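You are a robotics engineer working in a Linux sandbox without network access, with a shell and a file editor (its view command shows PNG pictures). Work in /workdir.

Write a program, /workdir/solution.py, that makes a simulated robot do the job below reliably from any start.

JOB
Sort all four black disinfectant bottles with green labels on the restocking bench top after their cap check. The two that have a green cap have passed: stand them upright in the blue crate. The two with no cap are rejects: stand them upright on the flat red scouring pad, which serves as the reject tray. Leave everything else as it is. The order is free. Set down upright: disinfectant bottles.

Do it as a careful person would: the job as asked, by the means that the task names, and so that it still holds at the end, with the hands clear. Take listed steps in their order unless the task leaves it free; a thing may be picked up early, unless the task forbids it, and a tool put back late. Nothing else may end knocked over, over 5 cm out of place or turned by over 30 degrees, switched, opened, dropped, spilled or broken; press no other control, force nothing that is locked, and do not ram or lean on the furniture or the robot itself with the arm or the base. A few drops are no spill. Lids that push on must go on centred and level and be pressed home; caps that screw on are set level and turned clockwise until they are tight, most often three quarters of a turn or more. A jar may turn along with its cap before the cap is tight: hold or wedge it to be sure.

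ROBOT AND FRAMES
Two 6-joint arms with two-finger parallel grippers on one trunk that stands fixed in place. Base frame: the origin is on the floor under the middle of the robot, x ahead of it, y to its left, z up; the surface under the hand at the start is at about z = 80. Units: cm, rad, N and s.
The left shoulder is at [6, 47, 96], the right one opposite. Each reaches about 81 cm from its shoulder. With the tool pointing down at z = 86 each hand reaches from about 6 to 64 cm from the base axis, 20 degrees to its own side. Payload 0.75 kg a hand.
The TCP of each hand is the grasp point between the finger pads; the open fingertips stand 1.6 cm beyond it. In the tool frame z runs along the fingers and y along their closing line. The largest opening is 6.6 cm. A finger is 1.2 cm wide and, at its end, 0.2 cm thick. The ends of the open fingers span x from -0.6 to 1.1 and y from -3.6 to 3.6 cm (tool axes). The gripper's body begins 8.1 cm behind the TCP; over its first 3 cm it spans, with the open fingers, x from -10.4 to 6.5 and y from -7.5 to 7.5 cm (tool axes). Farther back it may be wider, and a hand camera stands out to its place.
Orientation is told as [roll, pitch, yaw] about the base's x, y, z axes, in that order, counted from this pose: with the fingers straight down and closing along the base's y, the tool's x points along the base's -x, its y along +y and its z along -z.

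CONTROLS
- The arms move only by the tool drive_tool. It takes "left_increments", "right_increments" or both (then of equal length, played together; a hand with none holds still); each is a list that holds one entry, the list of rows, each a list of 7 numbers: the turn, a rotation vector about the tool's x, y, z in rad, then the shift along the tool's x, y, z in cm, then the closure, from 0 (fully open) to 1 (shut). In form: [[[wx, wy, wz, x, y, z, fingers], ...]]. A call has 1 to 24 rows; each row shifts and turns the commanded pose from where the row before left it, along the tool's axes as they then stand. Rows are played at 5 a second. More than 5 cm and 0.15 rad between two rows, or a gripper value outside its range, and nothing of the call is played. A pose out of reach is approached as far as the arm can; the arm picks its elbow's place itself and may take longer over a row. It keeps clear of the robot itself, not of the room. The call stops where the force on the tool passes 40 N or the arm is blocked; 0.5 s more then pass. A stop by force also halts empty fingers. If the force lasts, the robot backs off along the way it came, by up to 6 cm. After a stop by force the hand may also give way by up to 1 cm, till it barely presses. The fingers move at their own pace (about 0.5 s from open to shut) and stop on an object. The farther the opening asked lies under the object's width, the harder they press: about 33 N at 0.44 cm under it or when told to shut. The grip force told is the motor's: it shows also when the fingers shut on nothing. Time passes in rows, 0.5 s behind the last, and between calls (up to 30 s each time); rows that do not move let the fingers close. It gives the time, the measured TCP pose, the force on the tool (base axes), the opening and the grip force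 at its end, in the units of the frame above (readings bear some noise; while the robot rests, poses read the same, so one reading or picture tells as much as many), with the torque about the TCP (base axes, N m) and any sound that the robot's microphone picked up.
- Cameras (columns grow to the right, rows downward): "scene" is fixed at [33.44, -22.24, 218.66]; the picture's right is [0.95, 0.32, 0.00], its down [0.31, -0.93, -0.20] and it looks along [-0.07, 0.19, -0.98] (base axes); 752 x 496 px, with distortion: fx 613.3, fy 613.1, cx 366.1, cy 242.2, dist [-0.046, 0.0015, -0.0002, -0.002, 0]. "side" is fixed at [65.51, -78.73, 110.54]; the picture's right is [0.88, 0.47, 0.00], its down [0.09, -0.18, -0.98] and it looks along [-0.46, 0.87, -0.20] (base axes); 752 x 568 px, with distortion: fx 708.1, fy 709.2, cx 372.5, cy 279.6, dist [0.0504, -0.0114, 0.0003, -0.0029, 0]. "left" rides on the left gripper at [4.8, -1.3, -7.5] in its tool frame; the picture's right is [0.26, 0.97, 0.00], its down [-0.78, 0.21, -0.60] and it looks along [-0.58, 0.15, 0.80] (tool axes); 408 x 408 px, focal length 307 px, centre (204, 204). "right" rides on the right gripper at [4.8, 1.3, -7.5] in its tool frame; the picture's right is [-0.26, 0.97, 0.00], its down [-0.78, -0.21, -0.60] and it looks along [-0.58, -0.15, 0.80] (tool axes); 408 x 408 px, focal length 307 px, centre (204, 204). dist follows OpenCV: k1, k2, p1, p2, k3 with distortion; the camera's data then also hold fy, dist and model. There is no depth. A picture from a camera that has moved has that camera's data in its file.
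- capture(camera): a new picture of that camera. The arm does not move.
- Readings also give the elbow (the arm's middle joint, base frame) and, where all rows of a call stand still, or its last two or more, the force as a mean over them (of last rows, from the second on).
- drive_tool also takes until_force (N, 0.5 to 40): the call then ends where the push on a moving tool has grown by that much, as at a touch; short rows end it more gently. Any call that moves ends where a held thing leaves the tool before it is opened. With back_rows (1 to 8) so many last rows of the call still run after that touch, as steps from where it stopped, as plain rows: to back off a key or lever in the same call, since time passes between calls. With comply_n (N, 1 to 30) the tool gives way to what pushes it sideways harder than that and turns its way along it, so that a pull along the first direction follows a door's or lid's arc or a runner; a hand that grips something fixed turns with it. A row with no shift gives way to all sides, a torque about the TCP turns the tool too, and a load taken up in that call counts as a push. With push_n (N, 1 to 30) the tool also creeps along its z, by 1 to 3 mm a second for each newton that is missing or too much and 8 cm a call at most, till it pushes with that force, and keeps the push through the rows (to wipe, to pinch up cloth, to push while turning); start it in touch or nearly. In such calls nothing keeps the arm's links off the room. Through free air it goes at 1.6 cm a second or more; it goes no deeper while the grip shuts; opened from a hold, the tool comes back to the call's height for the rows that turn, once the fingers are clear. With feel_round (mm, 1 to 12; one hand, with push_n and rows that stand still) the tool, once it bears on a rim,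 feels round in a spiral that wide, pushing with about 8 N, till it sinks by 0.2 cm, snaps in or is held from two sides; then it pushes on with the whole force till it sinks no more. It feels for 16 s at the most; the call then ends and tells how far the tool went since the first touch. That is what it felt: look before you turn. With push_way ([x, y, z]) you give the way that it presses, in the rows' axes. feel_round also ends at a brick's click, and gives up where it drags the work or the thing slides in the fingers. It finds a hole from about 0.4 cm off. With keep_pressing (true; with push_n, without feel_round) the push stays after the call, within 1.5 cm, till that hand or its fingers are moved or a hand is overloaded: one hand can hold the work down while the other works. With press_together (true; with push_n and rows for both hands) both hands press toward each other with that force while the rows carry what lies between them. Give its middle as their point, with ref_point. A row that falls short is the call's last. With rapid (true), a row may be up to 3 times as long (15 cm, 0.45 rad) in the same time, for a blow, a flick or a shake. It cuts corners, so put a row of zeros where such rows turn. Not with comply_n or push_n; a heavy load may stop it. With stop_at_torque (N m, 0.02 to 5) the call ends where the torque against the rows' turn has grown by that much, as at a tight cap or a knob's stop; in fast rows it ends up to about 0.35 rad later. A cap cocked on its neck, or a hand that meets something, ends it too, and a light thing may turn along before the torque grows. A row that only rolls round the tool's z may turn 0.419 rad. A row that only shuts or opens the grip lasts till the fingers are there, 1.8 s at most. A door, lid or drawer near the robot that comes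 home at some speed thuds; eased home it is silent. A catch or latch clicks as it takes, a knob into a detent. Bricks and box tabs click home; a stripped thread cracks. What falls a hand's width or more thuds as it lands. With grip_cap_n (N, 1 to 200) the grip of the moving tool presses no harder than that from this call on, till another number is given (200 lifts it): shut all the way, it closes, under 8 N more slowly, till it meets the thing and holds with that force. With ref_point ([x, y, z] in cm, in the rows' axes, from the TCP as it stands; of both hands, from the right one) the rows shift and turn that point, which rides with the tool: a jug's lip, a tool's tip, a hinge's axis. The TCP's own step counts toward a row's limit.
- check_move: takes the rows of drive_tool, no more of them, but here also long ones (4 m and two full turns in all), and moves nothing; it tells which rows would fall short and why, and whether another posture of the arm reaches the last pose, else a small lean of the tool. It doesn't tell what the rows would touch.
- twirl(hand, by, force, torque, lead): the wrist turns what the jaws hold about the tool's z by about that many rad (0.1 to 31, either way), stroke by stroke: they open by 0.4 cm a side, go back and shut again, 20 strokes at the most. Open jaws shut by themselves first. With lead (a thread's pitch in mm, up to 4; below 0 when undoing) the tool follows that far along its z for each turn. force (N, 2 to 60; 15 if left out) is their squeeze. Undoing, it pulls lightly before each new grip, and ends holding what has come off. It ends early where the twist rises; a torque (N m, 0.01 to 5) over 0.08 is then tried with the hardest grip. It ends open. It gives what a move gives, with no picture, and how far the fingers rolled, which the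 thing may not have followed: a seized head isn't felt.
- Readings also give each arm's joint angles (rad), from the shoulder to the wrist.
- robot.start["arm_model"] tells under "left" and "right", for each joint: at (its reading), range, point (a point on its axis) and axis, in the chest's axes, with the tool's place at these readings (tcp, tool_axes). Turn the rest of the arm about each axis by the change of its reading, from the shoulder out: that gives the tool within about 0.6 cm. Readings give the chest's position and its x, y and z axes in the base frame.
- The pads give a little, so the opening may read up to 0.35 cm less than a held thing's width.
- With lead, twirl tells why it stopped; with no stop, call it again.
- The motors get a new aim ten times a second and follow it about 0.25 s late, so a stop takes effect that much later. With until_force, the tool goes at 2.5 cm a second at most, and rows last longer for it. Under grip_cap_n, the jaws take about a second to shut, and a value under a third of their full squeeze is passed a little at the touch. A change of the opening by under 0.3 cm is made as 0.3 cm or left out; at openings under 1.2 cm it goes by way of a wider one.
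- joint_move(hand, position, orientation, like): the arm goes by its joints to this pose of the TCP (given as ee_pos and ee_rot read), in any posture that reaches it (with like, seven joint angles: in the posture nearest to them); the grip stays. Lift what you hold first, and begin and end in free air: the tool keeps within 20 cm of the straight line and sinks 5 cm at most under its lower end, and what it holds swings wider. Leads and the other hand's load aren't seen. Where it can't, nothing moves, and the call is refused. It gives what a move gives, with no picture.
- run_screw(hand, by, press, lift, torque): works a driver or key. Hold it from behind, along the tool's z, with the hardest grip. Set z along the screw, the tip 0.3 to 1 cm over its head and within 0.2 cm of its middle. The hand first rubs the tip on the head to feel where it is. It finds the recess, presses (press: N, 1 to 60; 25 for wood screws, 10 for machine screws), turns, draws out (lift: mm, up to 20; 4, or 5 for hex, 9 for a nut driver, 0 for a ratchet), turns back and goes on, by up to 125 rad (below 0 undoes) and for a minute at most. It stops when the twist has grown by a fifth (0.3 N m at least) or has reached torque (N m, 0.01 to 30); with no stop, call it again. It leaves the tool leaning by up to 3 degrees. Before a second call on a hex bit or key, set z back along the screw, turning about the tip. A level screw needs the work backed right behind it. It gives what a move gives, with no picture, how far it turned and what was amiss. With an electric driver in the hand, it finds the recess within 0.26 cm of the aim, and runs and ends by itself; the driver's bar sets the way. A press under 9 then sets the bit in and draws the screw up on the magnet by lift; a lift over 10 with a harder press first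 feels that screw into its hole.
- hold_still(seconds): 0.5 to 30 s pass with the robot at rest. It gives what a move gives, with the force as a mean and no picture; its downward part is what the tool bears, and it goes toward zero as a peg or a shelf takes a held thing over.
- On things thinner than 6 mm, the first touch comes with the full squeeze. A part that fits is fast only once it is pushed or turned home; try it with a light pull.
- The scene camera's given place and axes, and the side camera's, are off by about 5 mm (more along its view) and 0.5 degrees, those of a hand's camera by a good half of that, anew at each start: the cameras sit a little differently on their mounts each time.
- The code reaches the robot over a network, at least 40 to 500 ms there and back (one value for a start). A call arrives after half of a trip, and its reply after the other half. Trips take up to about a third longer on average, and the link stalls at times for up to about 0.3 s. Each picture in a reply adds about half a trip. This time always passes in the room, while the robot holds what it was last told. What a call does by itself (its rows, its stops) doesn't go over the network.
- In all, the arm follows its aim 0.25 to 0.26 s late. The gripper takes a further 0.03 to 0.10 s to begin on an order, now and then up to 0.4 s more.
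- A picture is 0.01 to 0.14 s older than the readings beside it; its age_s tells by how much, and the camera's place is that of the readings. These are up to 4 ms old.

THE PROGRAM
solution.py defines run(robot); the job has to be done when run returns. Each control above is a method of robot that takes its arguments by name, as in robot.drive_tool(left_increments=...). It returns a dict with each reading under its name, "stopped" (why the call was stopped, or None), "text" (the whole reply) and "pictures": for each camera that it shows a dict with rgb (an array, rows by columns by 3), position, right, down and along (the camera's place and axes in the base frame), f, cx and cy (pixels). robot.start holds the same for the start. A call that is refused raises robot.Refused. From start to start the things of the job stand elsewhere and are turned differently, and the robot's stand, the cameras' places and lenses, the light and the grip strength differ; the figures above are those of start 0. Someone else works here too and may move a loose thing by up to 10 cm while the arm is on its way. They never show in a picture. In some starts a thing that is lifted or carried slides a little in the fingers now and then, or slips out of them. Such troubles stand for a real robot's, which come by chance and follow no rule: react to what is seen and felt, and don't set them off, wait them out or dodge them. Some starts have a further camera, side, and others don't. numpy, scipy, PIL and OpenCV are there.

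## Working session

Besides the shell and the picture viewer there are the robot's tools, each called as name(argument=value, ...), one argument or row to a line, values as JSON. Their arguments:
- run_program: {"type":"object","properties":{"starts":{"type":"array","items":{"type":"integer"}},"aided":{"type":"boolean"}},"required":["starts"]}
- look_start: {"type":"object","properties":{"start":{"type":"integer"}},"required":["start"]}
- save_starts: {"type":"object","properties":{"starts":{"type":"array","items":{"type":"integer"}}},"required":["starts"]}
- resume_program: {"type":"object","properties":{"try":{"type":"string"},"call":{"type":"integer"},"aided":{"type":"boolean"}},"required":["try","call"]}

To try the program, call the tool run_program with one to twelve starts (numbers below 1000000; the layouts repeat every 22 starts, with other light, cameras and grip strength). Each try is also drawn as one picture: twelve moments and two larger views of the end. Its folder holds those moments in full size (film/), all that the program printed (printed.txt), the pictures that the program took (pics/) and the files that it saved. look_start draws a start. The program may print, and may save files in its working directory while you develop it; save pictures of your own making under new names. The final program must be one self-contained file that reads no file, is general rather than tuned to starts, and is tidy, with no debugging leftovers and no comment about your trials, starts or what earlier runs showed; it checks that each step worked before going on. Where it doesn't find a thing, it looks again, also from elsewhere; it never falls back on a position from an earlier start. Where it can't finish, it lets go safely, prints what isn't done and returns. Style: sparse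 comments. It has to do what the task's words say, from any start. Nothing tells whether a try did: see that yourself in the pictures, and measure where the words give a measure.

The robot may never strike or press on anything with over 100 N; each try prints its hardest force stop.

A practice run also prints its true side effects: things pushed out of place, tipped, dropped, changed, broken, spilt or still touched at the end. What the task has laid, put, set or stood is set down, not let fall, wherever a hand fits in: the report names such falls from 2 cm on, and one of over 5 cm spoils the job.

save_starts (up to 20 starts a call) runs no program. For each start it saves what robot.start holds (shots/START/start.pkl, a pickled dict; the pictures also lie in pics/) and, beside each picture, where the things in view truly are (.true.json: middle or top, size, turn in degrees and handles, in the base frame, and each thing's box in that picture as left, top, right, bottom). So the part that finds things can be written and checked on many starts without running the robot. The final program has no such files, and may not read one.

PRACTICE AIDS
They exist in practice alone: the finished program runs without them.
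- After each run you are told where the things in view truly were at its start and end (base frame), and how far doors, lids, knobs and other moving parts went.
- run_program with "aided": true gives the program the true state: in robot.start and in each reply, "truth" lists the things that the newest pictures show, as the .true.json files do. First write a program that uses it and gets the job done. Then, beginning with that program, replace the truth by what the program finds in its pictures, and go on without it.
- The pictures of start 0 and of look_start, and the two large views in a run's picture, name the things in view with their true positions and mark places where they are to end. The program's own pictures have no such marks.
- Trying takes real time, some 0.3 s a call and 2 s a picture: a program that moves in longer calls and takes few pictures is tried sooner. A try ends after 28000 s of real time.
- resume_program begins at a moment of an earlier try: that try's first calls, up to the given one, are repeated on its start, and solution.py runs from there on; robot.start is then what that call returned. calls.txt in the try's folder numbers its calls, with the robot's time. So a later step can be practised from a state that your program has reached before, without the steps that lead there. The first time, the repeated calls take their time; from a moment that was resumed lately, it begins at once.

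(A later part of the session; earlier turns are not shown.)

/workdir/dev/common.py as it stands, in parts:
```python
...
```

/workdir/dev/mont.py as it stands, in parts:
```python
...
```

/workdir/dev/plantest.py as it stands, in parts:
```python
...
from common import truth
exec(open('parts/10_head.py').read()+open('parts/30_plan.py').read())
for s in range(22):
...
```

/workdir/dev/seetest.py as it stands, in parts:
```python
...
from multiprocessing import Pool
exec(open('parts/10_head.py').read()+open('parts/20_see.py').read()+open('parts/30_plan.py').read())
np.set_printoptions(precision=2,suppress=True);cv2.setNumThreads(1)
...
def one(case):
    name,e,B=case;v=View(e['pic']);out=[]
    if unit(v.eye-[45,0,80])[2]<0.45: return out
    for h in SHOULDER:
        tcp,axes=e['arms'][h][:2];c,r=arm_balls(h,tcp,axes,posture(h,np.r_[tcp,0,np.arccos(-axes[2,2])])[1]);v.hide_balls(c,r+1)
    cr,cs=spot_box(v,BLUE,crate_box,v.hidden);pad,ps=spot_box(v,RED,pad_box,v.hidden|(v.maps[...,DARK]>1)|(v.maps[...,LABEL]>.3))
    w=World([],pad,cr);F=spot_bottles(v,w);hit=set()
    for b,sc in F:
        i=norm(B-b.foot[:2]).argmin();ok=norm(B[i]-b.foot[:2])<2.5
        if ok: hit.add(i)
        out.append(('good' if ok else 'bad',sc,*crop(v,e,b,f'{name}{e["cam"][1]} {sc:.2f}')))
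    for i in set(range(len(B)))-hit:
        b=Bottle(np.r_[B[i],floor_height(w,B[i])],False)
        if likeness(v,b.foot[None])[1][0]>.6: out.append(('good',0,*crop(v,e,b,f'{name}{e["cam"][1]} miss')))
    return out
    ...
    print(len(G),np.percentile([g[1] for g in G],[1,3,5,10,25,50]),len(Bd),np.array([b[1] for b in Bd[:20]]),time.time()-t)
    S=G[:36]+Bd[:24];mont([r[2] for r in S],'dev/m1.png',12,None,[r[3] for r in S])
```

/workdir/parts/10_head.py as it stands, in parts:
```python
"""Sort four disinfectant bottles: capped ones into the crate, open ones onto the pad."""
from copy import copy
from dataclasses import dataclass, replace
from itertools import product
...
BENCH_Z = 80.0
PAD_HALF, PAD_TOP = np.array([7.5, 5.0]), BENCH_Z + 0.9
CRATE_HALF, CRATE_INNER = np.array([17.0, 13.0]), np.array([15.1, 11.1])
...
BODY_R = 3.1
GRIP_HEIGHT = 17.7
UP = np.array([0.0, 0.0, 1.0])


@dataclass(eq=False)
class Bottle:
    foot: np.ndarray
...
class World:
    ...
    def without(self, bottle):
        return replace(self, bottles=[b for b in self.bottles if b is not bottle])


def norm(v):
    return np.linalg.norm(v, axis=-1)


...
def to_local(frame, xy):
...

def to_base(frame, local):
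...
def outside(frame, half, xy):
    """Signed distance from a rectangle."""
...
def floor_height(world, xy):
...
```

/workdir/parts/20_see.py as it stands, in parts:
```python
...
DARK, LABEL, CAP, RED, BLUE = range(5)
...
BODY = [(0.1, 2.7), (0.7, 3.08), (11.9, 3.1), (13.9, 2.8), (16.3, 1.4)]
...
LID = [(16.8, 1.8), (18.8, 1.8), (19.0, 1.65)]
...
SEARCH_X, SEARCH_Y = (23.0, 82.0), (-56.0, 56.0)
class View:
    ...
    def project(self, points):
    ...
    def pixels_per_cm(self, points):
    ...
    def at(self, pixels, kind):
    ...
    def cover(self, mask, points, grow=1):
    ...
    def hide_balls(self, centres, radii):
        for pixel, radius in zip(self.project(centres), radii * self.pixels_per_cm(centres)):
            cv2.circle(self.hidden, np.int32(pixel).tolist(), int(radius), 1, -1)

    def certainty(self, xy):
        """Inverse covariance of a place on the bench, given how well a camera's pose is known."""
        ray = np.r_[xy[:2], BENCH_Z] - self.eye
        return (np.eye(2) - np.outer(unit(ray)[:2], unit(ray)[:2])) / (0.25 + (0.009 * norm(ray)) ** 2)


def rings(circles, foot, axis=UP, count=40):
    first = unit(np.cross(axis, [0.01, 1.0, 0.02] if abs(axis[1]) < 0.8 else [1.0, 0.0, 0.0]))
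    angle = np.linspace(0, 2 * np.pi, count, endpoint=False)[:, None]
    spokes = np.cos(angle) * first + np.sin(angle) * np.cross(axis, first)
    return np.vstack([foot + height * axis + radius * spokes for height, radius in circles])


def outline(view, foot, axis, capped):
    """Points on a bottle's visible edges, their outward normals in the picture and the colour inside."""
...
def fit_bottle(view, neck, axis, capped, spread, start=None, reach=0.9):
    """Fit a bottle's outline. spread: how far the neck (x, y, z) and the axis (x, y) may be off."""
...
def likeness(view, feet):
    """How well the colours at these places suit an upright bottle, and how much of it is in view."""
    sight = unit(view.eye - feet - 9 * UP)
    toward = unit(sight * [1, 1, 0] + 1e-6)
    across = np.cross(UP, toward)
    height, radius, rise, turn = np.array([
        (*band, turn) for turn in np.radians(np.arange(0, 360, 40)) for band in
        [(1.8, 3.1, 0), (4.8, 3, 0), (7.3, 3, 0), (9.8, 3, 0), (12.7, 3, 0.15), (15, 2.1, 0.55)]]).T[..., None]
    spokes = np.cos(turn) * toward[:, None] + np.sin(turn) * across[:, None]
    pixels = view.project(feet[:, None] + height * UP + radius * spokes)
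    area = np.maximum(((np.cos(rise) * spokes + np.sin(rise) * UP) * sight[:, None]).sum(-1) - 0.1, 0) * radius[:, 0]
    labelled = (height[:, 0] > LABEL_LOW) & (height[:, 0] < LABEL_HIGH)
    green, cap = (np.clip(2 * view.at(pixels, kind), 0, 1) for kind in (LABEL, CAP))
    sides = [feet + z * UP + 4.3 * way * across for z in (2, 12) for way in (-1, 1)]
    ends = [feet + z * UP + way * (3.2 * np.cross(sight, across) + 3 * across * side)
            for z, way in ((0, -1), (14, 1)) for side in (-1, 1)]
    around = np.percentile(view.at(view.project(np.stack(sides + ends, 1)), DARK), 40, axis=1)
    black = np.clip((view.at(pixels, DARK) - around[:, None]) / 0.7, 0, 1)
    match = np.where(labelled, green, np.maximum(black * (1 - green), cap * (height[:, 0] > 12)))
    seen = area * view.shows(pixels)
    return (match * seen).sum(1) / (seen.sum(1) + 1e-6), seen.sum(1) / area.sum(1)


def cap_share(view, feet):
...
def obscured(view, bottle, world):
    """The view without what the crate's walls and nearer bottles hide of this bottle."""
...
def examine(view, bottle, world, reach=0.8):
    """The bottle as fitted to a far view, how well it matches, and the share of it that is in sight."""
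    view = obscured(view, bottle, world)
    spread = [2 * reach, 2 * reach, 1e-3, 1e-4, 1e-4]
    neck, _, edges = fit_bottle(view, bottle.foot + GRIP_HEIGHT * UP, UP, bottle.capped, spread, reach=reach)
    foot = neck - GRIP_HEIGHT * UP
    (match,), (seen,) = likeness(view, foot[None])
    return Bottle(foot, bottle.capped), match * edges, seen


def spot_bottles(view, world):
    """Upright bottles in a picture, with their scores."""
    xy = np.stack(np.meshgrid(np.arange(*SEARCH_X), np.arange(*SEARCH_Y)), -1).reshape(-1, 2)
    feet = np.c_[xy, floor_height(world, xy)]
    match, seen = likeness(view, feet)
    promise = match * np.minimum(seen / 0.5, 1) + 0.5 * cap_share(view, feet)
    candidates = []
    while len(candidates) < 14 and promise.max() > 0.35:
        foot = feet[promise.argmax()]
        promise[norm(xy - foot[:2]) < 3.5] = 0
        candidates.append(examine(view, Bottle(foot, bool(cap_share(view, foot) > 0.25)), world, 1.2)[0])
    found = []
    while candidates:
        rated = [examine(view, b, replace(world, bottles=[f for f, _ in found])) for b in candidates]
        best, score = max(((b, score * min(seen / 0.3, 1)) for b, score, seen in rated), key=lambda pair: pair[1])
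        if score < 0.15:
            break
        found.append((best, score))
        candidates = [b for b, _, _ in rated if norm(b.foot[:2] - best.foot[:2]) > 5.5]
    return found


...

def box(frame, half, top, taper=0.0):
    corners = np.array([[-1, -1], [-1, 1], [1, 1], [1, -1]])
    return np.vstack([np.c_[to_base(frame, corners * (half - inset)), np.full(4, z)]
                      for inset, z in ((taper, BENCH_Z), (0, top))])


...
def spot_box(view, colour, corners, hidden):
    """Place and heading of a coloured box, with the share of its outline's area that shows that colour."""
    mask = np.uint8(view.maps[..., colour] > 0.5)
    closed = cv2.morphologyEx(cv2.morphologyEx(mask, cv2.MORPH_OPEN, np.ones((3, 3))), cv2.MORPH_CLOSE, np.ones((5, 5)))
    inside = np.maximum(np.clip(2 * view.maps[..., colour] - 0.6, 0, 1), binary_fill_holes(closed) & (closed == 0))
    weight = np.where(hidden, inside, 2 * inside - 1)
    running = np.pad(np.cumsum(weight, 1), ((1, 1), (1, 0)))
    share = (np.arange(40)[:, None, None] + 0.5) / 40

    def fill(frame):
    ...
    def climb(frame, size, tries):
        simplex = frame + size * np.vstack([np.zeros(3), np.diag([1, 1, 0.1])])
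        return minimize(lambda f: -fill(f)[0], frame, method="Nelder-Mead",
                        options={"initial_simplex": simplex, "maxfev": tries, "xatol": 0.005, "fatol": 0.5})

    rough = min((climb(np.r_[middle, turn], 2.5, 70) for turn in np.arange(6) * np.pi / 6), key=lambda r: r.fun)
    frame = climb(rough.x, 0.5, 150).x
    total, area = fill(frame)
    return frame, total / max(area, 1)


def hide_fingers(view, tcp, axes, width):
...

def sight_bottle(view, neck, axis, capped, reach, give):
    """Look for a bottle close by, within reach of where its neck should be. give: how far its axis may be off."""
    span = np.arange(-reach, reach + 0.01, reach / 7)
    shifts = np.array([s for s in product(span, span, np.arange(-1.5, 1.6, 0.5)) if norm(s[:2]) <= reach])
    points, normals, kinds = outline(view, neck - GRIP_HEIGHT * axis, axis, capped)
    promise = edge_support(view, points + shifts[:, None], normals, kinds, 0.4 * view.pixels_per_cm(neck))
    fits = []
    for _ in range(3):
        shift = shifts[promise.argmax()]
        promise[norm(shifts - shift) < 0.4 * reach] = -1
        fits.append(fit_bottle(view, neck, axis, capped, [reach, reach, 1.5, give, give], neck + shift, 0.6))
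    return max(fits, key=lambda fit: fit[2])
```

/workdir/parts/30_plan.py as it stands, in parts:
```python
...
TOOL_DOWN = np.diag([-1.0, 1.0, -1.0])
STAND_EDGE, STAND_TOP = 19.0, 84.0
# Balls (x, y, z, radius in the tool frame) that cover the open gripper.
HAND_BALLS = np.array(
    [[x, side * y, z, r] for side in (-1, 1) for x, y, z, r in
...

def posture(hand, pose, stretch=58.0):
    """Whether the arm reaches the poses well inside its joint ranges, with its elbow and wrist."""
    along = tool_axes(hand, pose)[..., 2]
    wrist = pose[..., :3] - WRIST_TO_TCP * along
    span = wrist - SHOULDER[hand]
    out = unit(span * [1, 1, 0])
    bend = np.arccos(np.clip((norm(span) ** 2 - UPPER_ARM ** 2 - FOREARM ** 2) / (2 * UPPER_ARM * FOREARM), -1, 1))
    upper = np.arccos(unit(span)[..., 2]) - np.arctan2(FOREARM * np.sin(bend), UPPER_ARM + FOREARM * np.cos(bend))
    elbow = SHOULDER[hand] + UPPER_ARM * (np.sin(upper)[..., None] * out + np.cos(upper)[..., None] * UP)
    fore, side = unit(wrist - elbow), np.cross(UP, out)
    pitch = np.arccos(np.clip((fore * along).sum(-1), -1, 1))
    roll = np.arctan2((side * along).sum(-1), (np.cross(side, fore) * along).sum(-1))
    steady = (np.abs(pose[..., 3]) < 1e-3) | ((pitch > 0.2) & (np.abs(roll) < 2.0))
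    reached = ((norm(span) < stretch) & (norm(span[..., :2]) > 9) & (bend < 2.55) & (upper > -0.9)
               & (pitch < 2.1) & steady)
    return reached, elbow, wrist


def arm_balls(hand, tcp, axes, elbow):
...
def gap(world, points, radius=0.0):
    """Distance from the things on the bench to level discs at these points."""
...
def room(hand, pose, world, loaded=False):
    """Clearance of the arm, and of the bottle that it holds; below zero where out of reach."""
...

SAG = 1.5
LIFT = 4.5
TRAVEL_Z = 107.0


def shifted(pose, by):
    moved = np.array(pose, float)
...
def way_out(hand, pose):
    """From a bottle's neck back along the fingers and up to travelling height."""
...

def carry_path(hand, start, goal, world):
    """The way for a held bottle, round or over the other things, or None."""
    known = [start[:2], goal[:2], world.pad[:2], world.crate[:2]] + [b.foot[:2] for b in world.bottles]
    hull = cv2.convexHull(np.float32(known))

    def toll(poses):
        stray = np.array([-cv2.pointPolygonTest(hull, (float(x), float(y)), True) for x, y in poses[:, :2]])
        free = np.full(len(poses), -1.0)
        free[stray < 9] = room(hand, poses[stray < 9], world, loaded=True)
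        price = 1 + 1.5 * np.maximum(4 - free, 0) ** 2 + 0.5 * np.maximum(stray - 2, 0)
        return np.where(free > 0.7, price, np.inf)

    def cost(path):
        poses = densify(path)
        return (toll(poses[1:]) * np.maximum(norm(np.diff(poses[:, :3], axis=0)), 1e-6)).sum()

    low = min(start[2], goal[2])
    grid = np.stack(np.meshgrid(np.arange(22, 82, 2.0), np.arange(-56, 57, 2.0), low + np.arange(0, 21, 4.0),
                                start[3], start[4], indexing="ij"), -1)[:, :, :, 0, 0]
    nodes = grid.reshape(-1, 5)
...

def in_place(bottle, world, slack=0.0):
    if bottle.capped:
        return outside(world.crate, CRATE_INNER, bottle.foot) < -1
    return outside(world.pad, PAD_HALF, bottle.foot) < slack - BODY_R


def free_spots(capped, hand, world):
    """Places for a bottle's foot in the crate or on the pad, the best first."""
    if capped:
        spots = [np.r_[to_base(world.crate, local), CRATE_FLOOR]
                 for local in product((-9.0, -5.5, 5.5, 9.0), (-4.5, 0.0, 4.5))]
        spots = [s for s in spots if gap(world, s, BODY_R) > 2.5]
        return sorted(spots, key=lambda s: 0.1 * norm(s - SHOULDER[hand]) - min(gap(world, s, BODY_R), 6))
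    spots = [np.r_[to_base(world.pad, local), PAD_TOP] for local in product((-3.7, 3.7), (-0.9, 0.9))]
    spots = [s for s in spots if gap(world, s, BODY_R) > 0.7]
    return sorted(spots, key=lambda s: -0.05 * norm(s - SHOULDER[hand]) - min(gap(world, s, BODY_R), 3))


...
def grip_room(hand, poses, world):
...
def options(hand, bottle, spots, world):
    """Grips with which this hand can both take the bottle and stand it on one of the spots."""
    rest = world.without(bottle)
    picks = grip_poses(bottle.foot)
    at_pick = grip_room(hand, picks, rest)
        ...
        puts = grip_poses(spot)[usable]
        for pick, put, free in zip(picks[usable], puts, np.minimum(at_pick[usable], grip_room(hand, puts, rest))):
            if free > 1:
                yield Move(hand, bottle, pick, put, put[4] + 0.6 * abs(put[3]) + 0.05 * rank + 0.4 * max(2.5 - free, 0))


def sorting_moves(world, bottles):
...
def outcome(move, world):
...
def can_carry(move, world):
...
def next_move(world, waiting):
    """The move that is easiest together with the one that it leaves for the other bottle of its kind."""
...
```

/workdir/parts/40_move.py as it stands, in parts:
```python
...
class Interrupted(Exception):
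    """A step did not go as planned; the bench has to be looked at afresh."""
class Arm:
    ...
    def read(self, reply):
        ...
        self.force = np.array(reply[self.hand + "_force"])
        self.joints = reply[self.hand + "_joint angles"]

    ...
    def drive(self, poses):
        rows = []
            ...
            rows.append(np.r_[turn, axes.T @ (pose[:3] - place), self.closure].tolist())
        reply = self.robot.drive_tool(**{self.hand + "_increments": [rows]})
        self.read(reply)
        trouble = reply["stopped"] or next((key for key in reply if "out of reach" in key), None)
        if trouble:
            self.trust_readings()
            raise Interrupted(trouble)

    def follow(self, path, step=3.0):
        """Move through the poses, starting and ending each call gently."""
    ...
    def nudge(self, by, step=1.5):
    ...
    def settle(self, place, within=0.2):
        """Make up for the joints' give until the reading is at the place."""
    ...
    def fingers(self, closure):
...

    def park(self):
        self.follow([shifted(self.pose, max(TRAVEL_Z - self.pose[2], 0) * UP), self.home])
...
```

```bash
cd /workdir && python3 - <<'EOF'
h=open('parts/10_head.py').read()
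h=h.replace('from copy import copy\n','from contextlib import suppress\nfrom copy import copy\n')
h=h.replace('UP = np.array([0.0, 0.0, 1.0])\n','UP = np.array([0.0, 0.0, 1.0])\nNOWHERE = np.array([500.0, 0.0, 0.0])\n')
h=h.replace('''if b is not bottle])
''','''if b is not bottle])

    def lacks(self, capped):
        return 2 - sum(b.capped == capped for b in self.bottles)
''')
h+='''

def distance(xy, places):
    return min((norm(xy[:2] - place[:2]) for place in places), default=np.inf)
'''
open('parts/10_head.py','w').write(h)

s=open('parts/20_see.py').read()
s=s.replace('''    around = np.percentile(view.at(view.project(np.stack(sides + ends, 1)), DARK), 40, axis=1)
    black = np.clip((view.at(pixels, DARK) - around[:, None]) / 0.7, 0, 1)
''','''    around = np.percentile(view.at(view.project(np.stack(sides + ends, 1)), DARK), 40, axis=1)
    black = np.clip((view.at(pixels, DARK) - np.maximum(around, 0.4)[:, None]) / 0.7, 0, 1)
''')
a=s.index('    def certainty');b=s.index('def rings')
s=s[:a].rstrip()+'\n\n\n'+s[b:]
a=s.index('def spot_bottles');b=s.index('def box(')
s=s[:a]+'''def bottle_candidates(view, world):
    xy = np.stack(np.meshgrid(np.arange(*SEARCH_X), np.arange(*SEARCH_Y)), -1).reshape(-1, 2)
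    feet = np.c_[xy, floor_height(world, xy)]
    match, seen = likeness(view, feet)
    cap = cap_share(view, feet)
    promise = match * np.minimum(seen / 0.5, 1) * (outside(world.crate, CRATE_HALF, xy) > 1.5) + cap
    candidates = []
    while len(candidates) < 12 and promise.max() > 0.35:
        best = promise.argmax()
        promise[norm(xy - xy[best]) < 3.5] = 0
        candidates.append(examine(view, Bottle(feet[best], bool(cap[best] > 0.25)), world, 1.2)[0])
    return [b for b in candidates if b.foot[0] > SEARCH_X[0]]


def spot_bottles(view, world, hints, doubts):
    """Add the bottles that the world lacks. hints: bottles seen before; doubts: places found empty."""
    def rate(candidate):
        bottle, score, seen = examine(view, candidate, world)
        expected = distance(bottle.foot, [h.foot for h in hints if h.capped == bottle.capped]) < 2
        doubted = sum(norm((place - bottle.foot)[:2]) < 2 for place in doubts)
        cap = cap_share(view, bottle.foot)
        return bottle, (score * min(seen / 0.3, 1) + 0.15 * expected - 0.25 * doubted
                        + (0.5 * cap - 0.3 if bottle.capped else -0.3 * cap))

    world, first = replace(world, bottles=list(world.bottles)), len(world.bottles)
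    candidates = hints + bottle_candidates(view, world)
    while True:
        taken = [b.foot for b in world.bottles]
        rated = [rate(b) for b in candidates if world.lacks(b.capped)]
        rated = [(b, score) for b, score in rated if distance(b.foot, taken) > 5.3]
        best, score = max(rated, key=lambda pair: pair[1], default=(None, 0))
        if score < 0.3:
            break
        world.bottles.append(best)
        candidates = [b for b, _ in rated]
    for i in range(first, len(world.bottles)):
        world.bottles[i] = examine(view, world.bottles[i], world)[0]
    return world


def cover_bottle(view, mask, bottle, grow=3):
    for circles in (BODY, LID):
        view.cover(mask, rings(circles, bottle.foot), grow)


'''+s[b:]
s=s.replace('''    view = obscured(view, bottle, world)
    spread = [2 * reach, 2 * reach, 1e-3, 1e-4, 1e-4]
    neck, _, edges = fit_bottle(view, bottle.foot + GRIP_HEIGHT * UP, UP, bottle.capped, spread, reach=reach)
''','''    view = obscured(view, bottle, world)
    neck = np.r_[bottle.foot[:2], floor_height(world, bottle.foot) + GRIP_HEIGHT]
    neck, _, edges = fit_bottle(view, neck, UP, bottle.capped, [2 * reach, 2 * reach, 1e-3, 1e-4, 1e-4], reach=reach)
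''')
s=s.replace('''    """Place and heading of a coloured box, with the share of its outline's area that shows that colour."""''','''    """Place and heading of a coloured box, or NOWHERE."""''')
s=s.replace('''    return frame, total / max(area, 1)
''','''    return frame if total > 0.15 * area > 20 else NOWHERE


def spot_pad(view, world):
    hidden = view.hidden | (view.maps[..., [LABEL, CAP, BLUE]].max(-1) > 0.4) | (view.maps[..., DARK] > 1.3)
    for bottle in world.bottles:
        cover_bottle(view, hidden, bottle)
    return spot_box(view, RED, pad_box, hidden)


def spot_missing(view, world, hints, doubts):
    """Add what this view shows of the things that the world still lacks."""
    if world.crate is NOWHERE:
        world = replace(world, crate=spot_box(view, BLUE, crate_box, view.hidden))
    if world.pad is not NOWHERE:
        return spot_bottles(view, world, hints, doubts)
    world = spot_bottles(view, replace(world, pad=spot_pad(view, world)), hints, doubts)
    return replace(world, pad=spot_pad(view, world))


def spot_changes(view, world):
    """Bring the world up to date from a partly hidden view, going only by what shows at a new place."""
    def latest(colour, corners, old, new):
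        before, after = np.zeros((2, *view.hidden.shape), np.uint8)
        view.cover(before, corners(old), 7)
        view.cover(after, corners(new))
        gained = np.sum((view.maps[..., colour] > 0.5) & (after > before))
        return new if new is not NOWHERE and gained > 3 * view.pixels_per_cm(corners(old)[0]) ** 2 else old

    world = replace(world, pad=latest(RED, pad_box, world.pad, spot_pad(view, world)),
                    crate=latest(BLUE, crate_box, world.crate, spot_box(view, BLUE, crate_box, view.hidden)))
    known = [b.foot for b in world.bottles]
    rated = [examine(view, b, world) for b in bottle_candidates(view, replace(world, bottles=[]))]
    new = [b for b, score, seen in rated if score > 0.45 and seen > 0.5 and distance(b.foot, known) > 2]
    return replace(world, bottles=world.bottles + new)
''')
s=s.replace('''def sight_bottle(view, neck, axis, capped, reach, give):
    """Look for a bottle close by, within reach of where its neck should be. give: how far its axis may be off."""''','''def sight_bottle(view, neck, capped, reach):
    """Neck and axis of a bottle close to the camera, within reach of the given neck, and the fit's support."""''')
s=s.replace('np.arange(-1.5, 1.6, 0.5)','np.arange(-2.5, 2.1, 0.5)').replace('outline(view, neck - GRIP_HEIGHT * axis, axis, capped)','outline(view, neck - GRIP_HEIGHT * UP, UP, capped)')
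s=s.replace('fit_bottle(view, neck, axis, capped, [reach, reach, 1.5, give, give], neck + shift, 0.6)','fit_bottle(view, neck, UP, capped, [reach, reach, 1.5, 0.08, 0.08], neck + shift, 0.6)')
open('parts/20_see.py','w').write(s)

p=open('parts/30_plan.py').read()
p=p.replace('''def posture(hand, pose, stretch=58.0):
    """Whether the arm reaches the poses well inside its joint ranges, with its elbow and wrist."""''','''def posture(hand, pose):
    """Whether the arm reaches the poses well inside its joint ranges, its elbow, and how far it stretches."""''')
p=p.replace('(norm(span) < stretch)','(norm(span) < 58)').replace('return reached, elbow, wrist','return reached, elbow, norm(span)')
p=p.replace('''SAG = 1.5
LIFT = 4.5
TRAVEL_Z = 107.0


''','').replace('STAND_EDGE, STAND_TOP = 19.0, 84.0\n','STAND_EDGE, STAND_TOP = 19.0, 84.0\nSAG, LIFT, TRAVEL_Z = 1.5, 4.5, 107.0\n')
p=p.replace('''    known = [start[:2], goal[:2], world.pad[:2], world.crate[:2]] + [b.foot[:2] for b in world.bottles]
    hull = cv2.convexHull(np.float32(known))

    def toll(poses):
        stray = np.array([-cv2.pointPolygonTest(hull, (float(x), float(y)), True) for x, y in poses[:, :2]])
        free = np.full(len(poses), -1.0)
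        free[stray < 9] = room(hand, poses[stray < 9], world, loaded=True)
        price = 1 + 1.5 * np.maximum(4 - free, 0) ** 2 + 0.5 * np.maximum(stray - 2, 0)
        return np.where(free > 0.7, price, np.inf)
''','''    def toll(poses):
        stray = beyond_known(world, [start, goal], poses)
        free = np.full(len(poses), -1.0)
        free[stray < 9] = room(hand, poses[stray < 9], world, loaded=True)
        price = 1 + 1.5 * np.maximum(4 - free, 0) ** 2 + 0.5 * np.maximum(stray - 2, 0) + 0.2 * (poses[:, 2] - low)
        at_end = np.minimum(norm(poses - start), norm(poses - goal)) < 2
        return np.where((free > 0.7) | at_end, price, np.inf)
''')
p=p.replace('''def carry_path(''','''def beyond_known(world, places, points):
    """Signed distance from the part of the bench that lies between the job's things and these places."""
    corners = [p[:2] for p in (*places, world.pad, world.crate, *(b.foot for b in world.bottles))]
    hull = cv2.convexHull(np.float32(corners))
    return np.array([-cv2.pointPolygonTest(hull, xy, True) for xy in points[:, :2].tolist()])


def carry_path(''')
p=p.replace('''    spots = [np.r_[to_base(world.pad, local), PAD_TOP] for local in product((-3.7, 3.7), (-0.9, 0.9))]
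    spots = [s for s in spots if gap(world, s, BODY_R) > 0.7]
''','''    spots, outward = [], np.linspace(0, 0.6, 7)
    for corner in product((-1, 1), repeat=2):
        line = np.c_[to_base(world.pad, np.c_[3.7 + outward, 0.9 + 1.3 * outward] * corner), np.full(7, PAD_TOP)]
        spots += list(line[gap(world, line, BODY_R) > 1.3 - outward][:1])
''')
p=p.replace('''@dataclass
class Move:''','''def bench_spots(world, origin):
    """Free places on the bench for a bottle that came from origin."""
    spots = np.array([origin] + [(x, y, BENCH_Z) for x in range(30, 55, 4) for y in range(-28, 29, 4)])
    free = ((gap(world, spots, BODY_R) > 3.5) & (outside(world.pad, PAD_HALF, spots) > 5)
            & (outside(world.crate, CRATE_HALF, spots) > 0) & (beyond_known(world, [origin], spots) < 0))
    free[0] = gap(world, origin, BODY_R) > 0.3
    spots[:, 2] = floor_height(world, spots)
    return list(spots[free])


@dataclass
class Move:''')
p=p.replace('''        for pick, put, free in zip(picks[usable], puts, np.minimum(at_pick[usable], grip_room(hand, puts, rest))):
            if free > 1:
                yield Move(hand, bottle, pick, put, put[4] + 0.6 * abs(put[3]) + 0.05 * rank + 0.4 * max(2.5 - free, 0))
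''','''        free = np.minimum(at_pick[usable], grip_room(hand, puts, rest))
        stretch = posture(hand, shifted([picks[usable], puts], LIFT * UP))[2].max(0)
        costs = (puts[:, 4] + 0.6 * np.abs(puts[:, 3]) + 0.05 * rank + 0.4 * np.maximum(2.5 - free, 0)
                 + 0.12 * np.maximum(stretch - 56.5, 0))
        for i in np.flatnonzero(free > 1):
            yield Move(hand, bottle, picks[usable][i], puts[i], costs[i])
''')
p+='''

def relay_move(world, waiting):
    """A move to a place on the bench from which a bottle can then be sorted."""
    for bottle in waiting:
        spots = bench_spots(world.without(bottle), bottle.foot)
        moves = [min(options(hand, bottle, [spot], world), key=lambda m: m.cost, default=None)
                 for hand in SHOULDER for spot in spots]
        ranked = []
        for move in filter(None, moves):
            after = outcome(move, world)
            ranked += [(max(move.cost, m.cost), move) for m in sorting_moves(after, after.bottles[-1:])]
        for move in list(dict.fromkeys(move for _, move in sorted(ranked, key=lambda r: r[0])))[:10]:
            if can_carry(move, world):
                return move
    return None


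def unsorted(world, slack):
    waiting = [b for b in world.bottles if not in_place(b, world, slack)]
    placed = replace(world, bottles=[b for b in world.bottles if b not in waiting])
    if placed.lacks(False) and not free_spots(False, "right", placed):
        waiting += [b for b in placed.bottles if not b.capped]
    return waiting
'''
p=p.replace('@dataclass\nclass Move','@dataclass(eq=False)\nclass Move').replace('def in_place(bottle, world, slack=0.0)','def in_place(bottle, world, slack)')
open('parts/30_plan.py','w').write(p)

m=open('parts/40_move.py').read()
m=m.replace('''        self.joints = reply''','''        self.elbow = np.array(reply[self.hand + "_elbow"])
        self.joints = reply''')
a=m.index('    def park')
m=m[:a]+'''    def holds(self):
        return self.closure == 1 and self.width > 1.5

    def touch_down(self, place):
        """Lower the load until it bears, which should be with the TCP at this place. Gives the height above it."""
        for _ in range(3):
            if norm((place - self.tcp)[:2]) > 0.25:
                self.nudge((place - self.tcp) * [1, 1, 0])
        self.nudge(min(place[2] + 3 - self.tcp[2], -0.8) * UP)
        heights, free = [self.tcp[2]], self.force[2]
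        while len(heights) < 30 and self.tcp[2] > place[2] - 2.5:
            above = self.tcp[2] - place[2]
            self.nudge((place - self.tcp) * [0.6, 0.6, 0] * (above > 1) - 0.4 * UP)
            heights.append(self.tcp[2])
            if heights[-2] - heights[-1] > 0.3:
                free = self.force[2]
            stalled = len(heights) > 3 and heights[-3] - heights[-1] < 0.2
            if stalled and self.force[2] - free > (0 if above < 0.7 else 5 if above < 1.8 else 14):
                break
        return self.tcp[2] - place[2]

    def park(self):
        if self.exact and norm(self.pose - self.home) < 1e-6:
            return
        self.follow([shifted(self.pose, max(TRAVEL_Z - self.pose[2], 0) * UP), self.home])
        if not self.exact:
            angles = Rotation.from_matrix(self.command[1] @ TOOL_DOWN).as_euler("xyz")
            with suppress(self.robot.Refused):
                self.read(self.robot.joint_move(hand=self.hand, position=self.home[:3].tolist(),
                                                orientation=angles.tolist(), like=self.joints))
            self.exact = True

    def withdraw(self):
        """Back away from whatever is between the fingers and go home."""
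        if self.holds():
            self.fingers(0.0)
        if self.pose[2] < TRAVEL_Z - 3:
            self.follow(way_out(self.hand, self.pose)[1:], 1.5)
        self.closure = 0.0
        self.park()
'''
m=m.replace('''        reply = self.robot.drive_tool(**{self.hand + "_increments": [rows]})
        self.read(reply)
        trouble = reply["stopped"] or next((key for key in reply if "out of reach" in key), None)
''','''        try:
            reply = self.robot.drive_tool(**{self.hand + "_increments": [rows]})
            self.read(reply)
            trouble = reply["stopped"] or next((key for key in reply if "out of reach" in key), None)
        except self.robot.Refused as refusal:
            trouble = f"refused: {refusal}"
''')
open('parts/40_move.py','w').write(m)
EOF
cat > parts/50_job.py <<'EOF'


# The job

class Lookout:
    """Keeps track of the bench as the scene camera sees it, and of where the hands find the same places."""

    def __init__(self, robot, arms):
        self.robot, self.arms = robot, arms
        self.seen = World([], NOWHERE, NOWHERE)
        self.places, self.offsets = np.zeros((2, 0, 2))
        self.doubts = []
        self.sighted = None

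    def offset(self, place):
        def alike(a, b):
            return np.exp(-norm(a - b) / 150)

        mutual = alike(self.places[:, None], self.places) + 0.06 * np.eye(len(self.places))
        return np.r_[alike(self.places, place[:2]) @ np.linalg.solve(mutual, self.offsets), 0]

    def tie(self, seen, felt):
        self.places = np.vstack([self.places, seen[:2]])
        self.offsets = np.vstack([self.offsets, (felt - seen)[:2]])

    def as_seen(self, bottle):
        return Bottle(bottle.foot - self.offset(bottle.foot), bottle.capped)

    def counterpart(self, bottle):
        foot = self.as_seen(bottle).foot
        close = [b for b in self.seen.bottles if norm((b.foot - foot)[:2]) < 4]
        return min(close, key=lambda b: norm(b.foot - foot), default=None)

    def world(self):
        pad, crate = (frame + self.offset(frame) for frame in (self.seen.pad, self.seen.crate))
        return World([Bottle(b.foot + self.offset(b.foot), b.capped) for b in self.seen.bottles], pad, crate)

    def view(self, camera):
        view = View(self.robot.capture(camera=camera)["pictures"][camera])
        for arm in self.arms:
            if arm.hand == camera:
                hide_fingers(view, arm.tcp, arm.axes, arm.width)
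            else:
                view.hide_balls(*arm_balls(arm.hand, arm.tcp, arm.axes, arm.elbow))
        return view

    def outlooks(self):
        yield self.view("scene")
        if "side" in self.robot.start["pictures"]:
            yield self.view("side")
        for (x, y), arm in product(((24, 28), (30, 42), (20, 14)), self.arms):
            arm.follow([[x, np.copysign(y, arm.home[1]), 118, 0, 0.1]])
            view = self.view(arm.hand)
            arm.park()
            yield view

    def missing(self):
        wanted = {"the pad": self.seen.pad is NOWHERE, "the crate": self.seen.crate is NOWHERE,
                  "a capped bottle": self.seen.lacks(True) > 0, "an open bottle": self.seen.lacks(False) > 0}
        return [name for name, lacking in wanted.items() if lacking]

    def survey(self):
        """Find everything afresh, with the arms out of the way."""
        hints = self.seen.bottles + ([self.as_seen(self.sighted)] if self.sighted else [])
        self.seen = World([], NOWHERE, NOWHERE)
        for view in self.outlooks():
            self.seen = spot_missing(view, self.seen, hints, self.doubts)
            if self.sighted and self.counterpart(self.sighted):
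                self.tie(self.counterpart(self.sighted).foot, self.sighted.foot)
            self.sighted = None
            if not self.missing():
                break
        return self.world()

    def glance(self, at_hand):
        """Notice what has been moved, apart from the bottle at the hand."""
        view = self.view("scene")
        cover_bottle(view, view.hidden, self.as_seen(at_hand), 15)
        self.seen = spot_changes(view, self.seen)
        return self.world()


class Transfer:
    """One bottle's way from where it stands to where it is to stand."""

    def __init__(self, lookout, arm, move):
        self.lookout, self.arm, self.move = lookout, arm, move
        self.capped, self.origin = move.bottle.capped, move.bottle.foot
        self.seat, self.height_error = np.zeros(3), 0.0
        self.axis = self.plumb = UP

    def sight(self, neck, reach, enough=0.42):
        view = self.lookout.view(self.arm.hand)
        neck, axis, support = sight_bottle(view, neck, self.capped, reach)
        if support < enough or (cap_share(view, neck - GRIP_HEIGHT * UP) > 0.4) != self.capped:
            raise Interrupted("the hand camera does not show the bottle where it should be")
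        self.axis = axis
        return neck

    def bottle_at(self, neck):
        return Bottle(neck - GRIP_HEIGHT * UP, self.capped)

    def approach(self):
        """Bring the open fingers round the neck, guided by the hand camera."""
        arm, lookout = self.arm, self.lookout
        grip, near, far = way_out(arm.hand, self.move.pick)
        seen = lookout.counterpart(self.move.bottle)
        lookout.seen = lookout.seen.without(seen)
        arm.follow([far])
        try:
            neck = self.sight(grip[:3], 3.5)
        except Interrupted:
            lookout.doubts.append(seen.foot)
            raise
        if grip_room(arm.hand, grip, lookout.glance(self.bottle_at(neck))) < 0.5:
            raise Interrupted("something has come into the hand's way")
        arm.nudge(neck + (near - grip)[:3] - arm.tcp)
        arm.settle(neck + (near - grip)[:3], 0.4)
        neck = self.sight(neck, 2.0)
        self.plumb = self.axis
        if norm((neck - grip[:3])[:2]) > 1.5 and distance(seen.foot, lookout.checked) > 1:
            lookout.checked.append(seen.foot)
            lookout.sighted = self.bottle_at(neck)
            raise Interrupted("the two cameras disagree on the bottle's place")
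        for _ in range(3):
            arm.nudge(neck - arm.tcp, 1.0)
            arm.settle(neck)
            neck = self.sight(neck, 1.5)
            if norm(neck - arm.tcp) < 0.45:
                break
        lookout.tie(seen.foot, neck)
        self.height_error = neck[2] - grip[2]
        self.origin = np.r_[neck[:2], self.origin[2]]

    def neck(self):
        return self.arm.tcp + self.arm.axes @ self.seat

    def check_grip(self):
        if not self.arm.holds():
            raise Interrupted("the bottle is not in the fingers")
        with suppress(Interrupted):
            self.seat = (self.sight(self.neck(), 2.0, 0.3) - self.arm.tcp) @ self.arm.axes

    def goals(self, world):
        planned = self.move.put[:3] - GRIP_HEIGHT * UP
        on_bench = planned[2] < BENCH_Z + 0.5
        spots = bench_spots(world, self.origin) if on_bench else free_spots(self.capped, self.arm.hand, world)
        return sorted(spots, key=lambda spot: norm(spot - planned))

    def refuges(self, world):
        return sorted(bench_spots(world, self.origin), key=lambda spot: norm(spot - self.arm.tcp))[:12]

    def route(self, spots, world):
        """The way to the first of the spots that the present grip allows."""
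        hand, angles = self.arm.hand, self.move.pick[3:]
        start = np.r_[self.neck() - self.height_error * UP, angles]
        start[2] = max(start[2], floor_height(world, start) + GRIP_HEIGHT + LIFT)
        for spot in spots:
            put = np.r_[spot + GRIP_HEIGHT * UP, angles]
            path = grip_room(hand, put, world) > 0.5 and carry_path(hand, start, shifted(put, LIFT * UP), world)
            if path:
                return path
        raise Interrupted("no free place can be reached with this grip")

    def carry_to(self, pose, step):
        """Bring the bottle's neck to the pose, allowing for the arm's sag and the bottle's seat in the fingers."""
        self.arm.follow([shifted(pose, self.arm.tcp - self.neck() + (self.height_error + SAG) * UP)], step)
        self.check_grip()
        low = pose[2] + self.height_error - self.neck()[2]
        if low > SAG and norm(self.seat) < 1.2:
            self.arm.nudge((low - 0.5 * SAG) * UP)

    def lift(self):
        """Take the bottle up; tells whether it sits well in the fingers."""
        world = self.lookout.world()
        above = self.route(self.goals(world), world)[0]
        self.arm.fingers(1.0)
        if not 2.0 < self.arm.width < 4.2:
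            self.arm.fingers(0.0)
            raise Interrupted("the fingers did not close on a neck")
        self.carry_to(above, 1.2)
        return norm(self.seat) < 1.2

    def stand(self, above):
        """Set the bottle down under this pose and let go of it."""
        swung = np.clip(0.7 * GRIP_HEIGHT * (self.axis - self.plumb), -2.5, 2.5)
        neck = above[:3] + swung * [1, 1, 0] + (self.height_error - LIFT) * UP
        if self.arm.touch_down(neck + self.arm.tcp - self.neck()) > 1.8:
            self.check_grip()
            if self.neck()[2] - neck[2] > 1.8:
                raise Interrupted("the bottle met something on its way down")
        self.arm.fingers(0.0)
        self.lookout.sighted = self.bottle_at(self.sight(self.neck(), 2.0))

    def deliver(self, places):
        """Carry the bottle to one of the places, as they are on arrival, and stand it there."""
        for _ in range(4):
            world = self.lookout.glance(self.bottle_at(self.neck()))
            path = self.route(places(world), world)
            if norm((path[-1] - path[0])[:2]) < 1.2:
                return self.stand(path[-1])
            for pose in path[0 if path[0][2] + self.height_error - self.neck()[2] > 2 else 1:]:
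                self.carry_to(pose, 2.0)
        raise Interrupted("the bottle's place keeps changing")

    def run(self):
        self.approach()
        tries = [self.goals] * 2 if self.lift() else []
        for places in tries + [self.refuges] * 2:
            try:
                return self.deliver(places)
            except Interrupted as trouble:
                if not self.arm.holds():
                    raise
                print("Still holding the bottle:", trouble)
        raise Interrupted("the bottle could not be brought to a free place")

    def abandon(self):
        """Leave the bottle standing and the hand empty and at home, whatever has happened."""
        if self.arm.holds():
            with suppress(Interrupted):
                drop = self.neck()[2] - GRIP_HEIGHT - floor_height(self.lookout.world(), self.neck())
                self.arm.touch_down(self.arm.tcp - (drop - self.height_error) * UP)
        for _ in range(3):
            with suppress(Interrupted):
                return self.arm.withdraw()


def run(robot):
    arms = {hand: Arm(robot, hand) for hand in SHOULDER}
    lookout = Lookout(robot, list(arms.values()))
    slack, waiting, idle = 0.15, [], 0
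    for rounds_left in range(24, -1, -1):
        try:
            for arm in arms.values():
                arm.park()
            world = lookout.survey()
        except Interrupted as trouble:
            print("Could not look over the bench:", trouble)
            continue
        waiting = unsorted(world, slack)
        if not waiting and not lookout.missing():
            print("Done: the capped bottles stand in the crate and the open ones on the pad.")
            return
        move = rounds_left and (next_move(world, waiting) or relay_move(world, waiting))
        if not move:
            idle += 1
            if idle == 2:
                break
            continue
        if outside(world.pad, PAD_HALF, move.bottle.foot) < -2:
            slack = min(slack + 0.2, 0.8)
        transfer = Transfer(lookout, arms[move.hand], move)
        try:
            transfer.run()
        except Interrupted as trouble:
            print("Looking again:", trouble)
        finally:
            transfer.abandon()
    for bottle in waiting:
        kind, place = ("capped", "in the crate") if bottle.capped else ("open", "on the pad")
        print(f"Not done: the {kind} bottle at {bottle.foot[:2].round(1)} is not {place}.")
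    for name in lookout.missing():
        print(f"Not done: could not find {name}.")
EOF
sed -i 's/        self.doubts = \[\]/        self.doubts, self.checked = [], []/' parts/50_job.py
sed -i 's/zip(self.project(centres), radii \* self.pixels_per_cm(centres))/zip(self.project(centres), (radii + 1.2) * self.pixels_per_cm(centres))/' parts/20_see.py
cat > dev/log.py <<'EOF'


import pickle as _pk, time as _time
_LOG=[];_TXT=[]
np.set_printoptions(precision=2,suppress=True)
def _say(*a): _TXT.append(' '.join(str(x) for x in a))
def _w(w): return ' '.join(f"{'C' if b.capped else 'o'}{b.foot.round(1)}" for b in w.bottles)+f' pad{w.pad} crate{w.crate}'
def _wrap(cls,name,after):
    f=getattr(cls,name)
    def g(self,*a,**k):
        try: r=f(self,*a,**k)
        except Interrupted as e:
            _say('  !!',name,e);raise
        after(self,r,*a);return r
    setattr(cls,name,g)
_wrap(Lookout,'survey',lambda s,r:_say('survey',_w(s.seen),'local',[to_local(r.pad,b.foot) for b in r.bottles if b.foot[2]==PAD_TOP or abs(b.foot[2]-PAD_TOP)<.1]))
_wrap(Lookout,'glance',lambda s,r,*a:_say('  glance',_w(s.seen)))
_wrap(Lookout,'tie',lambda s,r,a,b:_say('  tie',a,(b-a)[:2]))
_wrap(Transfer,'sight',lambda s,r,*a:_say('  sight',len(_LOG)-1,r,'moved',r-a[0],'tool',(r-s.arm.tcp)@s.arm.axes,'axis',np.degrees(s.axis[:2]).round(1),'w',s.arm.width))
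_wrap(Transfer,'__init__',lambda s,r,l,a,m:_say('move',m.hand,m.pick,m.put))
_wrap(Transfer,'carry_to',lambda s,r,p,st:_say('  carried',p[:3],'neck',s.neck(),'F',s.arm.force))
_wrap(Arm,'touch_down',lambda s,r,p:_say('  down',s.tcp-p,'F',s.force))
_sb=sight_bottle
def sight_bottle(*a):
    r=_sb(*a)
    if r[2]<.5: _say('  weak',len(_LOG)-1,round(r[2],2))
    return r
_run=run
class _R:
    def __init__(s,r): s.r=r
    def __getattr__(s,k): return getattr(s.r,k)
    def capture(s,camera):
        r=s.r.capture(camera=camera);p=dict(r['pictures'][camera]);p['rgb']=cv2.imencode('.png',p['rgb'])[1]
        _LOG.append(dict(cam=camera,pic=p,truth=r.get('truth')));return r
_wrap(Lookout,'view',lambda s,r,c:_LOG[-1].update(arms={a.hand:(a.tcp,a.axes,a.width,a.elbow) for a in s.arms}))
def run(robot):
    try: _run(_R(robot))
    finally:
        open('trace.txt','w').write('\n'.join(_TXT)+'\n');_pk.dump(_LOG,open('log.pkl','wb'))
EOF
cat > dev/build.sh <<'EOF'
cd /workdir; cat parts/*.py > dev/final.py
if [ "$1" = final ]; then cp dev/final.py solution.py; else cat dev/final.py dev/log.py "$@" > solution.py; fi
python3 -c "import ast;ast.parse(open('solution.py').read())"; wc -l solution.py
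EOF
sh dev/build.sh; cat dev/plantest.py
```

```text
1092 solution.py
import sys,time;sys.path.insert(0,'dev')
from common import truth
exec(open('parts/10_head.py').read()+open('parts/30_plan.py').read())
for s in range(22):
    T=truth(s);w=World([Bottle(np.r_[xy,80.],c) for xy,c in T['bottles']],T['pad'],T['crate'])
    t=time.time();out=[]
    for k in range(6):
        todo=[b for b in w.bottles if not in_place(b,w)]
        if not todo:break
        m=next_move(w,todo)
        if m is None: out.append('STUCK');break
        p=carry_path(m.hand,shifted(m.pick,LIFT*UP),shifted(m.put,LIFT*UP),w.without(m.bottle))
        out.append(f"{m.hand[0]}{'C' if m.bottle.capped else 'o'} {np.degrees(m.pick[3:]).round()} n{len(p)} z{max(q[2] for q in p):.0f} c{room(m.hand,densify(p),w.without(m.bottle),True).min():.1f}")
        m.bottle.foot=m.put[:3]-GRIP_HEIGHT*UP
    print(s,' | '.join(out),round(time.time()-t,1))
```

```bash
cd /workdir && sed -i 's/todo=\[b for b in w.bottles if not in_place(b,w)\]/todo=unsorted(w,.1)/' dev/plantest.py && python3 - <<'EOF'
s=open('dev/seetest.py').read()
a=s.index("    cr,cs=spot_box");b=s.index("    for b,sc in F:")
s=s[:a]+"""    w=spot_missing(v,World([],NOWHERE,NOWHERE),[],[]);hit=set()
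    if w.pad is NOWHERE or w.crate is NOWHERE: print(name,e['cam'],'no box',w.pad,w.crate)
    F=[(b,examine(v,b,w)[1]) for b in w.bottles]
"""+s[b:]
s=s.replace('v.hide_balls(c,r+1)','v.hide_balls(c,r)').replace('Pool(8)','Pool(2)').replace('G[:36]+Bd[:24]','G[:24]+Bd[:24]')
open('dev/seetest.py','w').write(s)
EOF
export OMP_NUM_THREADS=1; python3 dev/plantest.py | sed 's/\.//g;s/  */ /g'; python3 dev/seetest.py
```

```text
0 ro [ 0 15] n2 z103 c29 | ro [20 15] n3 z103 c14 | lC [ 0 15] n5 z114 c28 | lC [ 0 15] n6 z114 c25 27
1 ro [ 0 15] n2 z103 c94 | ro [ 0 25] n4 z103 c14 | lC [ 0 15] n5 z114 c30 | lC [ 0 15] n5 z114 c13 29
2 ro [ 0 50] n2 z103 c32 | ro [ 0 30] n2 z103 c14 | lC [ 0 15] n4 z114 c30 | lC [ 0 15] n5 z114 c13 31
3 ro [ 0 70] n2 z103 c85 | ro [ 0 45] n2 z103 c14 | lC [ 0 15] n4 z114 c28 | lC [ 0 15] n4 z114 c28 27
4 ro [ 0 15] n3 z103 c87 | ro [ 0 15] n2 z103 c14 | lC [ 0 15] n5 z114 c30 | lC [ 0 35] n6 z114 c16 25
5 ro [ 0 35] n2 z103 c77 | ro [ 0 15] n2 z103 c14 | lC [ 0 15] n4 z114 c13 | lC [ 0 25] n7 z114 c10 31
6 ro [ 0 25] n4 z103 c36 | ro [ 0 15] n2 z103 c14 | lC [ 0 15] n5 z114 c24 | lC [ 0 15] n6 z114 c20 30
7 ro [ 0 15] n2 z103 c59 | ro [ 0 15] n2 z103 c14 | lC [ 0 15] n4 z114 c24 | lC [ 0 30] n5 z114 c23 29
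8 ro [ 0 20] n2 z103 c58 | ro [ 0 15] n2 z103 c14 | lC [ 0 15] n4 z114 c26 | lC [ 0 15] n7 z114 c18 30
9 ro [ 0 45] n2 z103 c62 | ro [ 0 40] n3 z103 c14 | lC [ 0 35] n5 z114 c25 | lC [ 0 25] n6 z114 c17 36
10 ro [ 0 20] n5 z103 c30 | ro [20 20] n4 z103 c14 | lC [ 0 25] n5 z114 c16 | lC [ 0 45] n6 z114 c25 35
11 ro [ 0 45] n2 z103 c68 | ro [ 0 30] n2 z103 c14 | lC [ 0 25] n5 z114 c25 | lC [ 0 30] n6 z114 c23 36
12 ro [ 0 60] n2 z103 c50 | ro [ 0 45] n2 z103 c14 | lC [ 0 15] n5 z114 c09 | lC [ 0 30] n6 z114 c13 29
13 ro [ 0 70] n2 z103 c103 | ro [ 0 60] n2 z103 c14 | lC [ 0 20] n4 z114 c27 | lC [ 0 15] n5 z114 c10 33
14 ro [ 0 50] n2 z103 c66 | ro [ 0 30] n2 z103 c14 | lC [ 0 15] n4 z114 c30 | lC [ 0 15] n6 z114 c16 30
15 ro [ 0 15] n2 z103 c45 | ro [ 0 15] n2 z103 c14 | lC [ 0 15] n4 z114 c30 | lC [ 0 25] n5 z114 c30 32
16 ro [ 0 45] n3 z103 c40 | ro [ 0 25] n2 z103 c14 | lC [ 0 15] n5 z114 c23 | lC [ 0 30] n5 z114 c19 31
17 ro [ 0 35] n2 z103 c60 | ro [-20 30] n3 z103 c14 | lC [ 0 15] n5 z114 c28 | lC [ 0 15] n5 z114 c24 28
18 ro [ 0 55] n2 z103 c66 | ro [ 0 35] n2 z103 c14 | lC [ 0 15] n5 z114 c12 | lC [ 0 45] n4 z114 c30 33
19 ro [ 0 35] n2 z103 c38 | ro [ 0 25] n2 z103 c14 | lC [ 0 20] n4 z114 c19 | lC [ 0 15] n5 z114 c13 28
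20 ro [ 0 60] n3 z103 c30 | ro [ 0 40] n2 z103 c14 | lC [ 0 15] n6 z114 c30 | lC [ 0 40] n4 z114 c26 28
21 ro [ 0 35] n5 z103 c30 | ro [ 0 25] n3 z103 c14 | lC [ 0 15] n4 z114 c27 | lC [ 0 20] n5 z114 c21 31
737 [0.   0.38 0.41 0.45 0.52 0.63] 6 [0.81 0.53 0.45 0.4  0.37 0.31] 121.9805338382721
```

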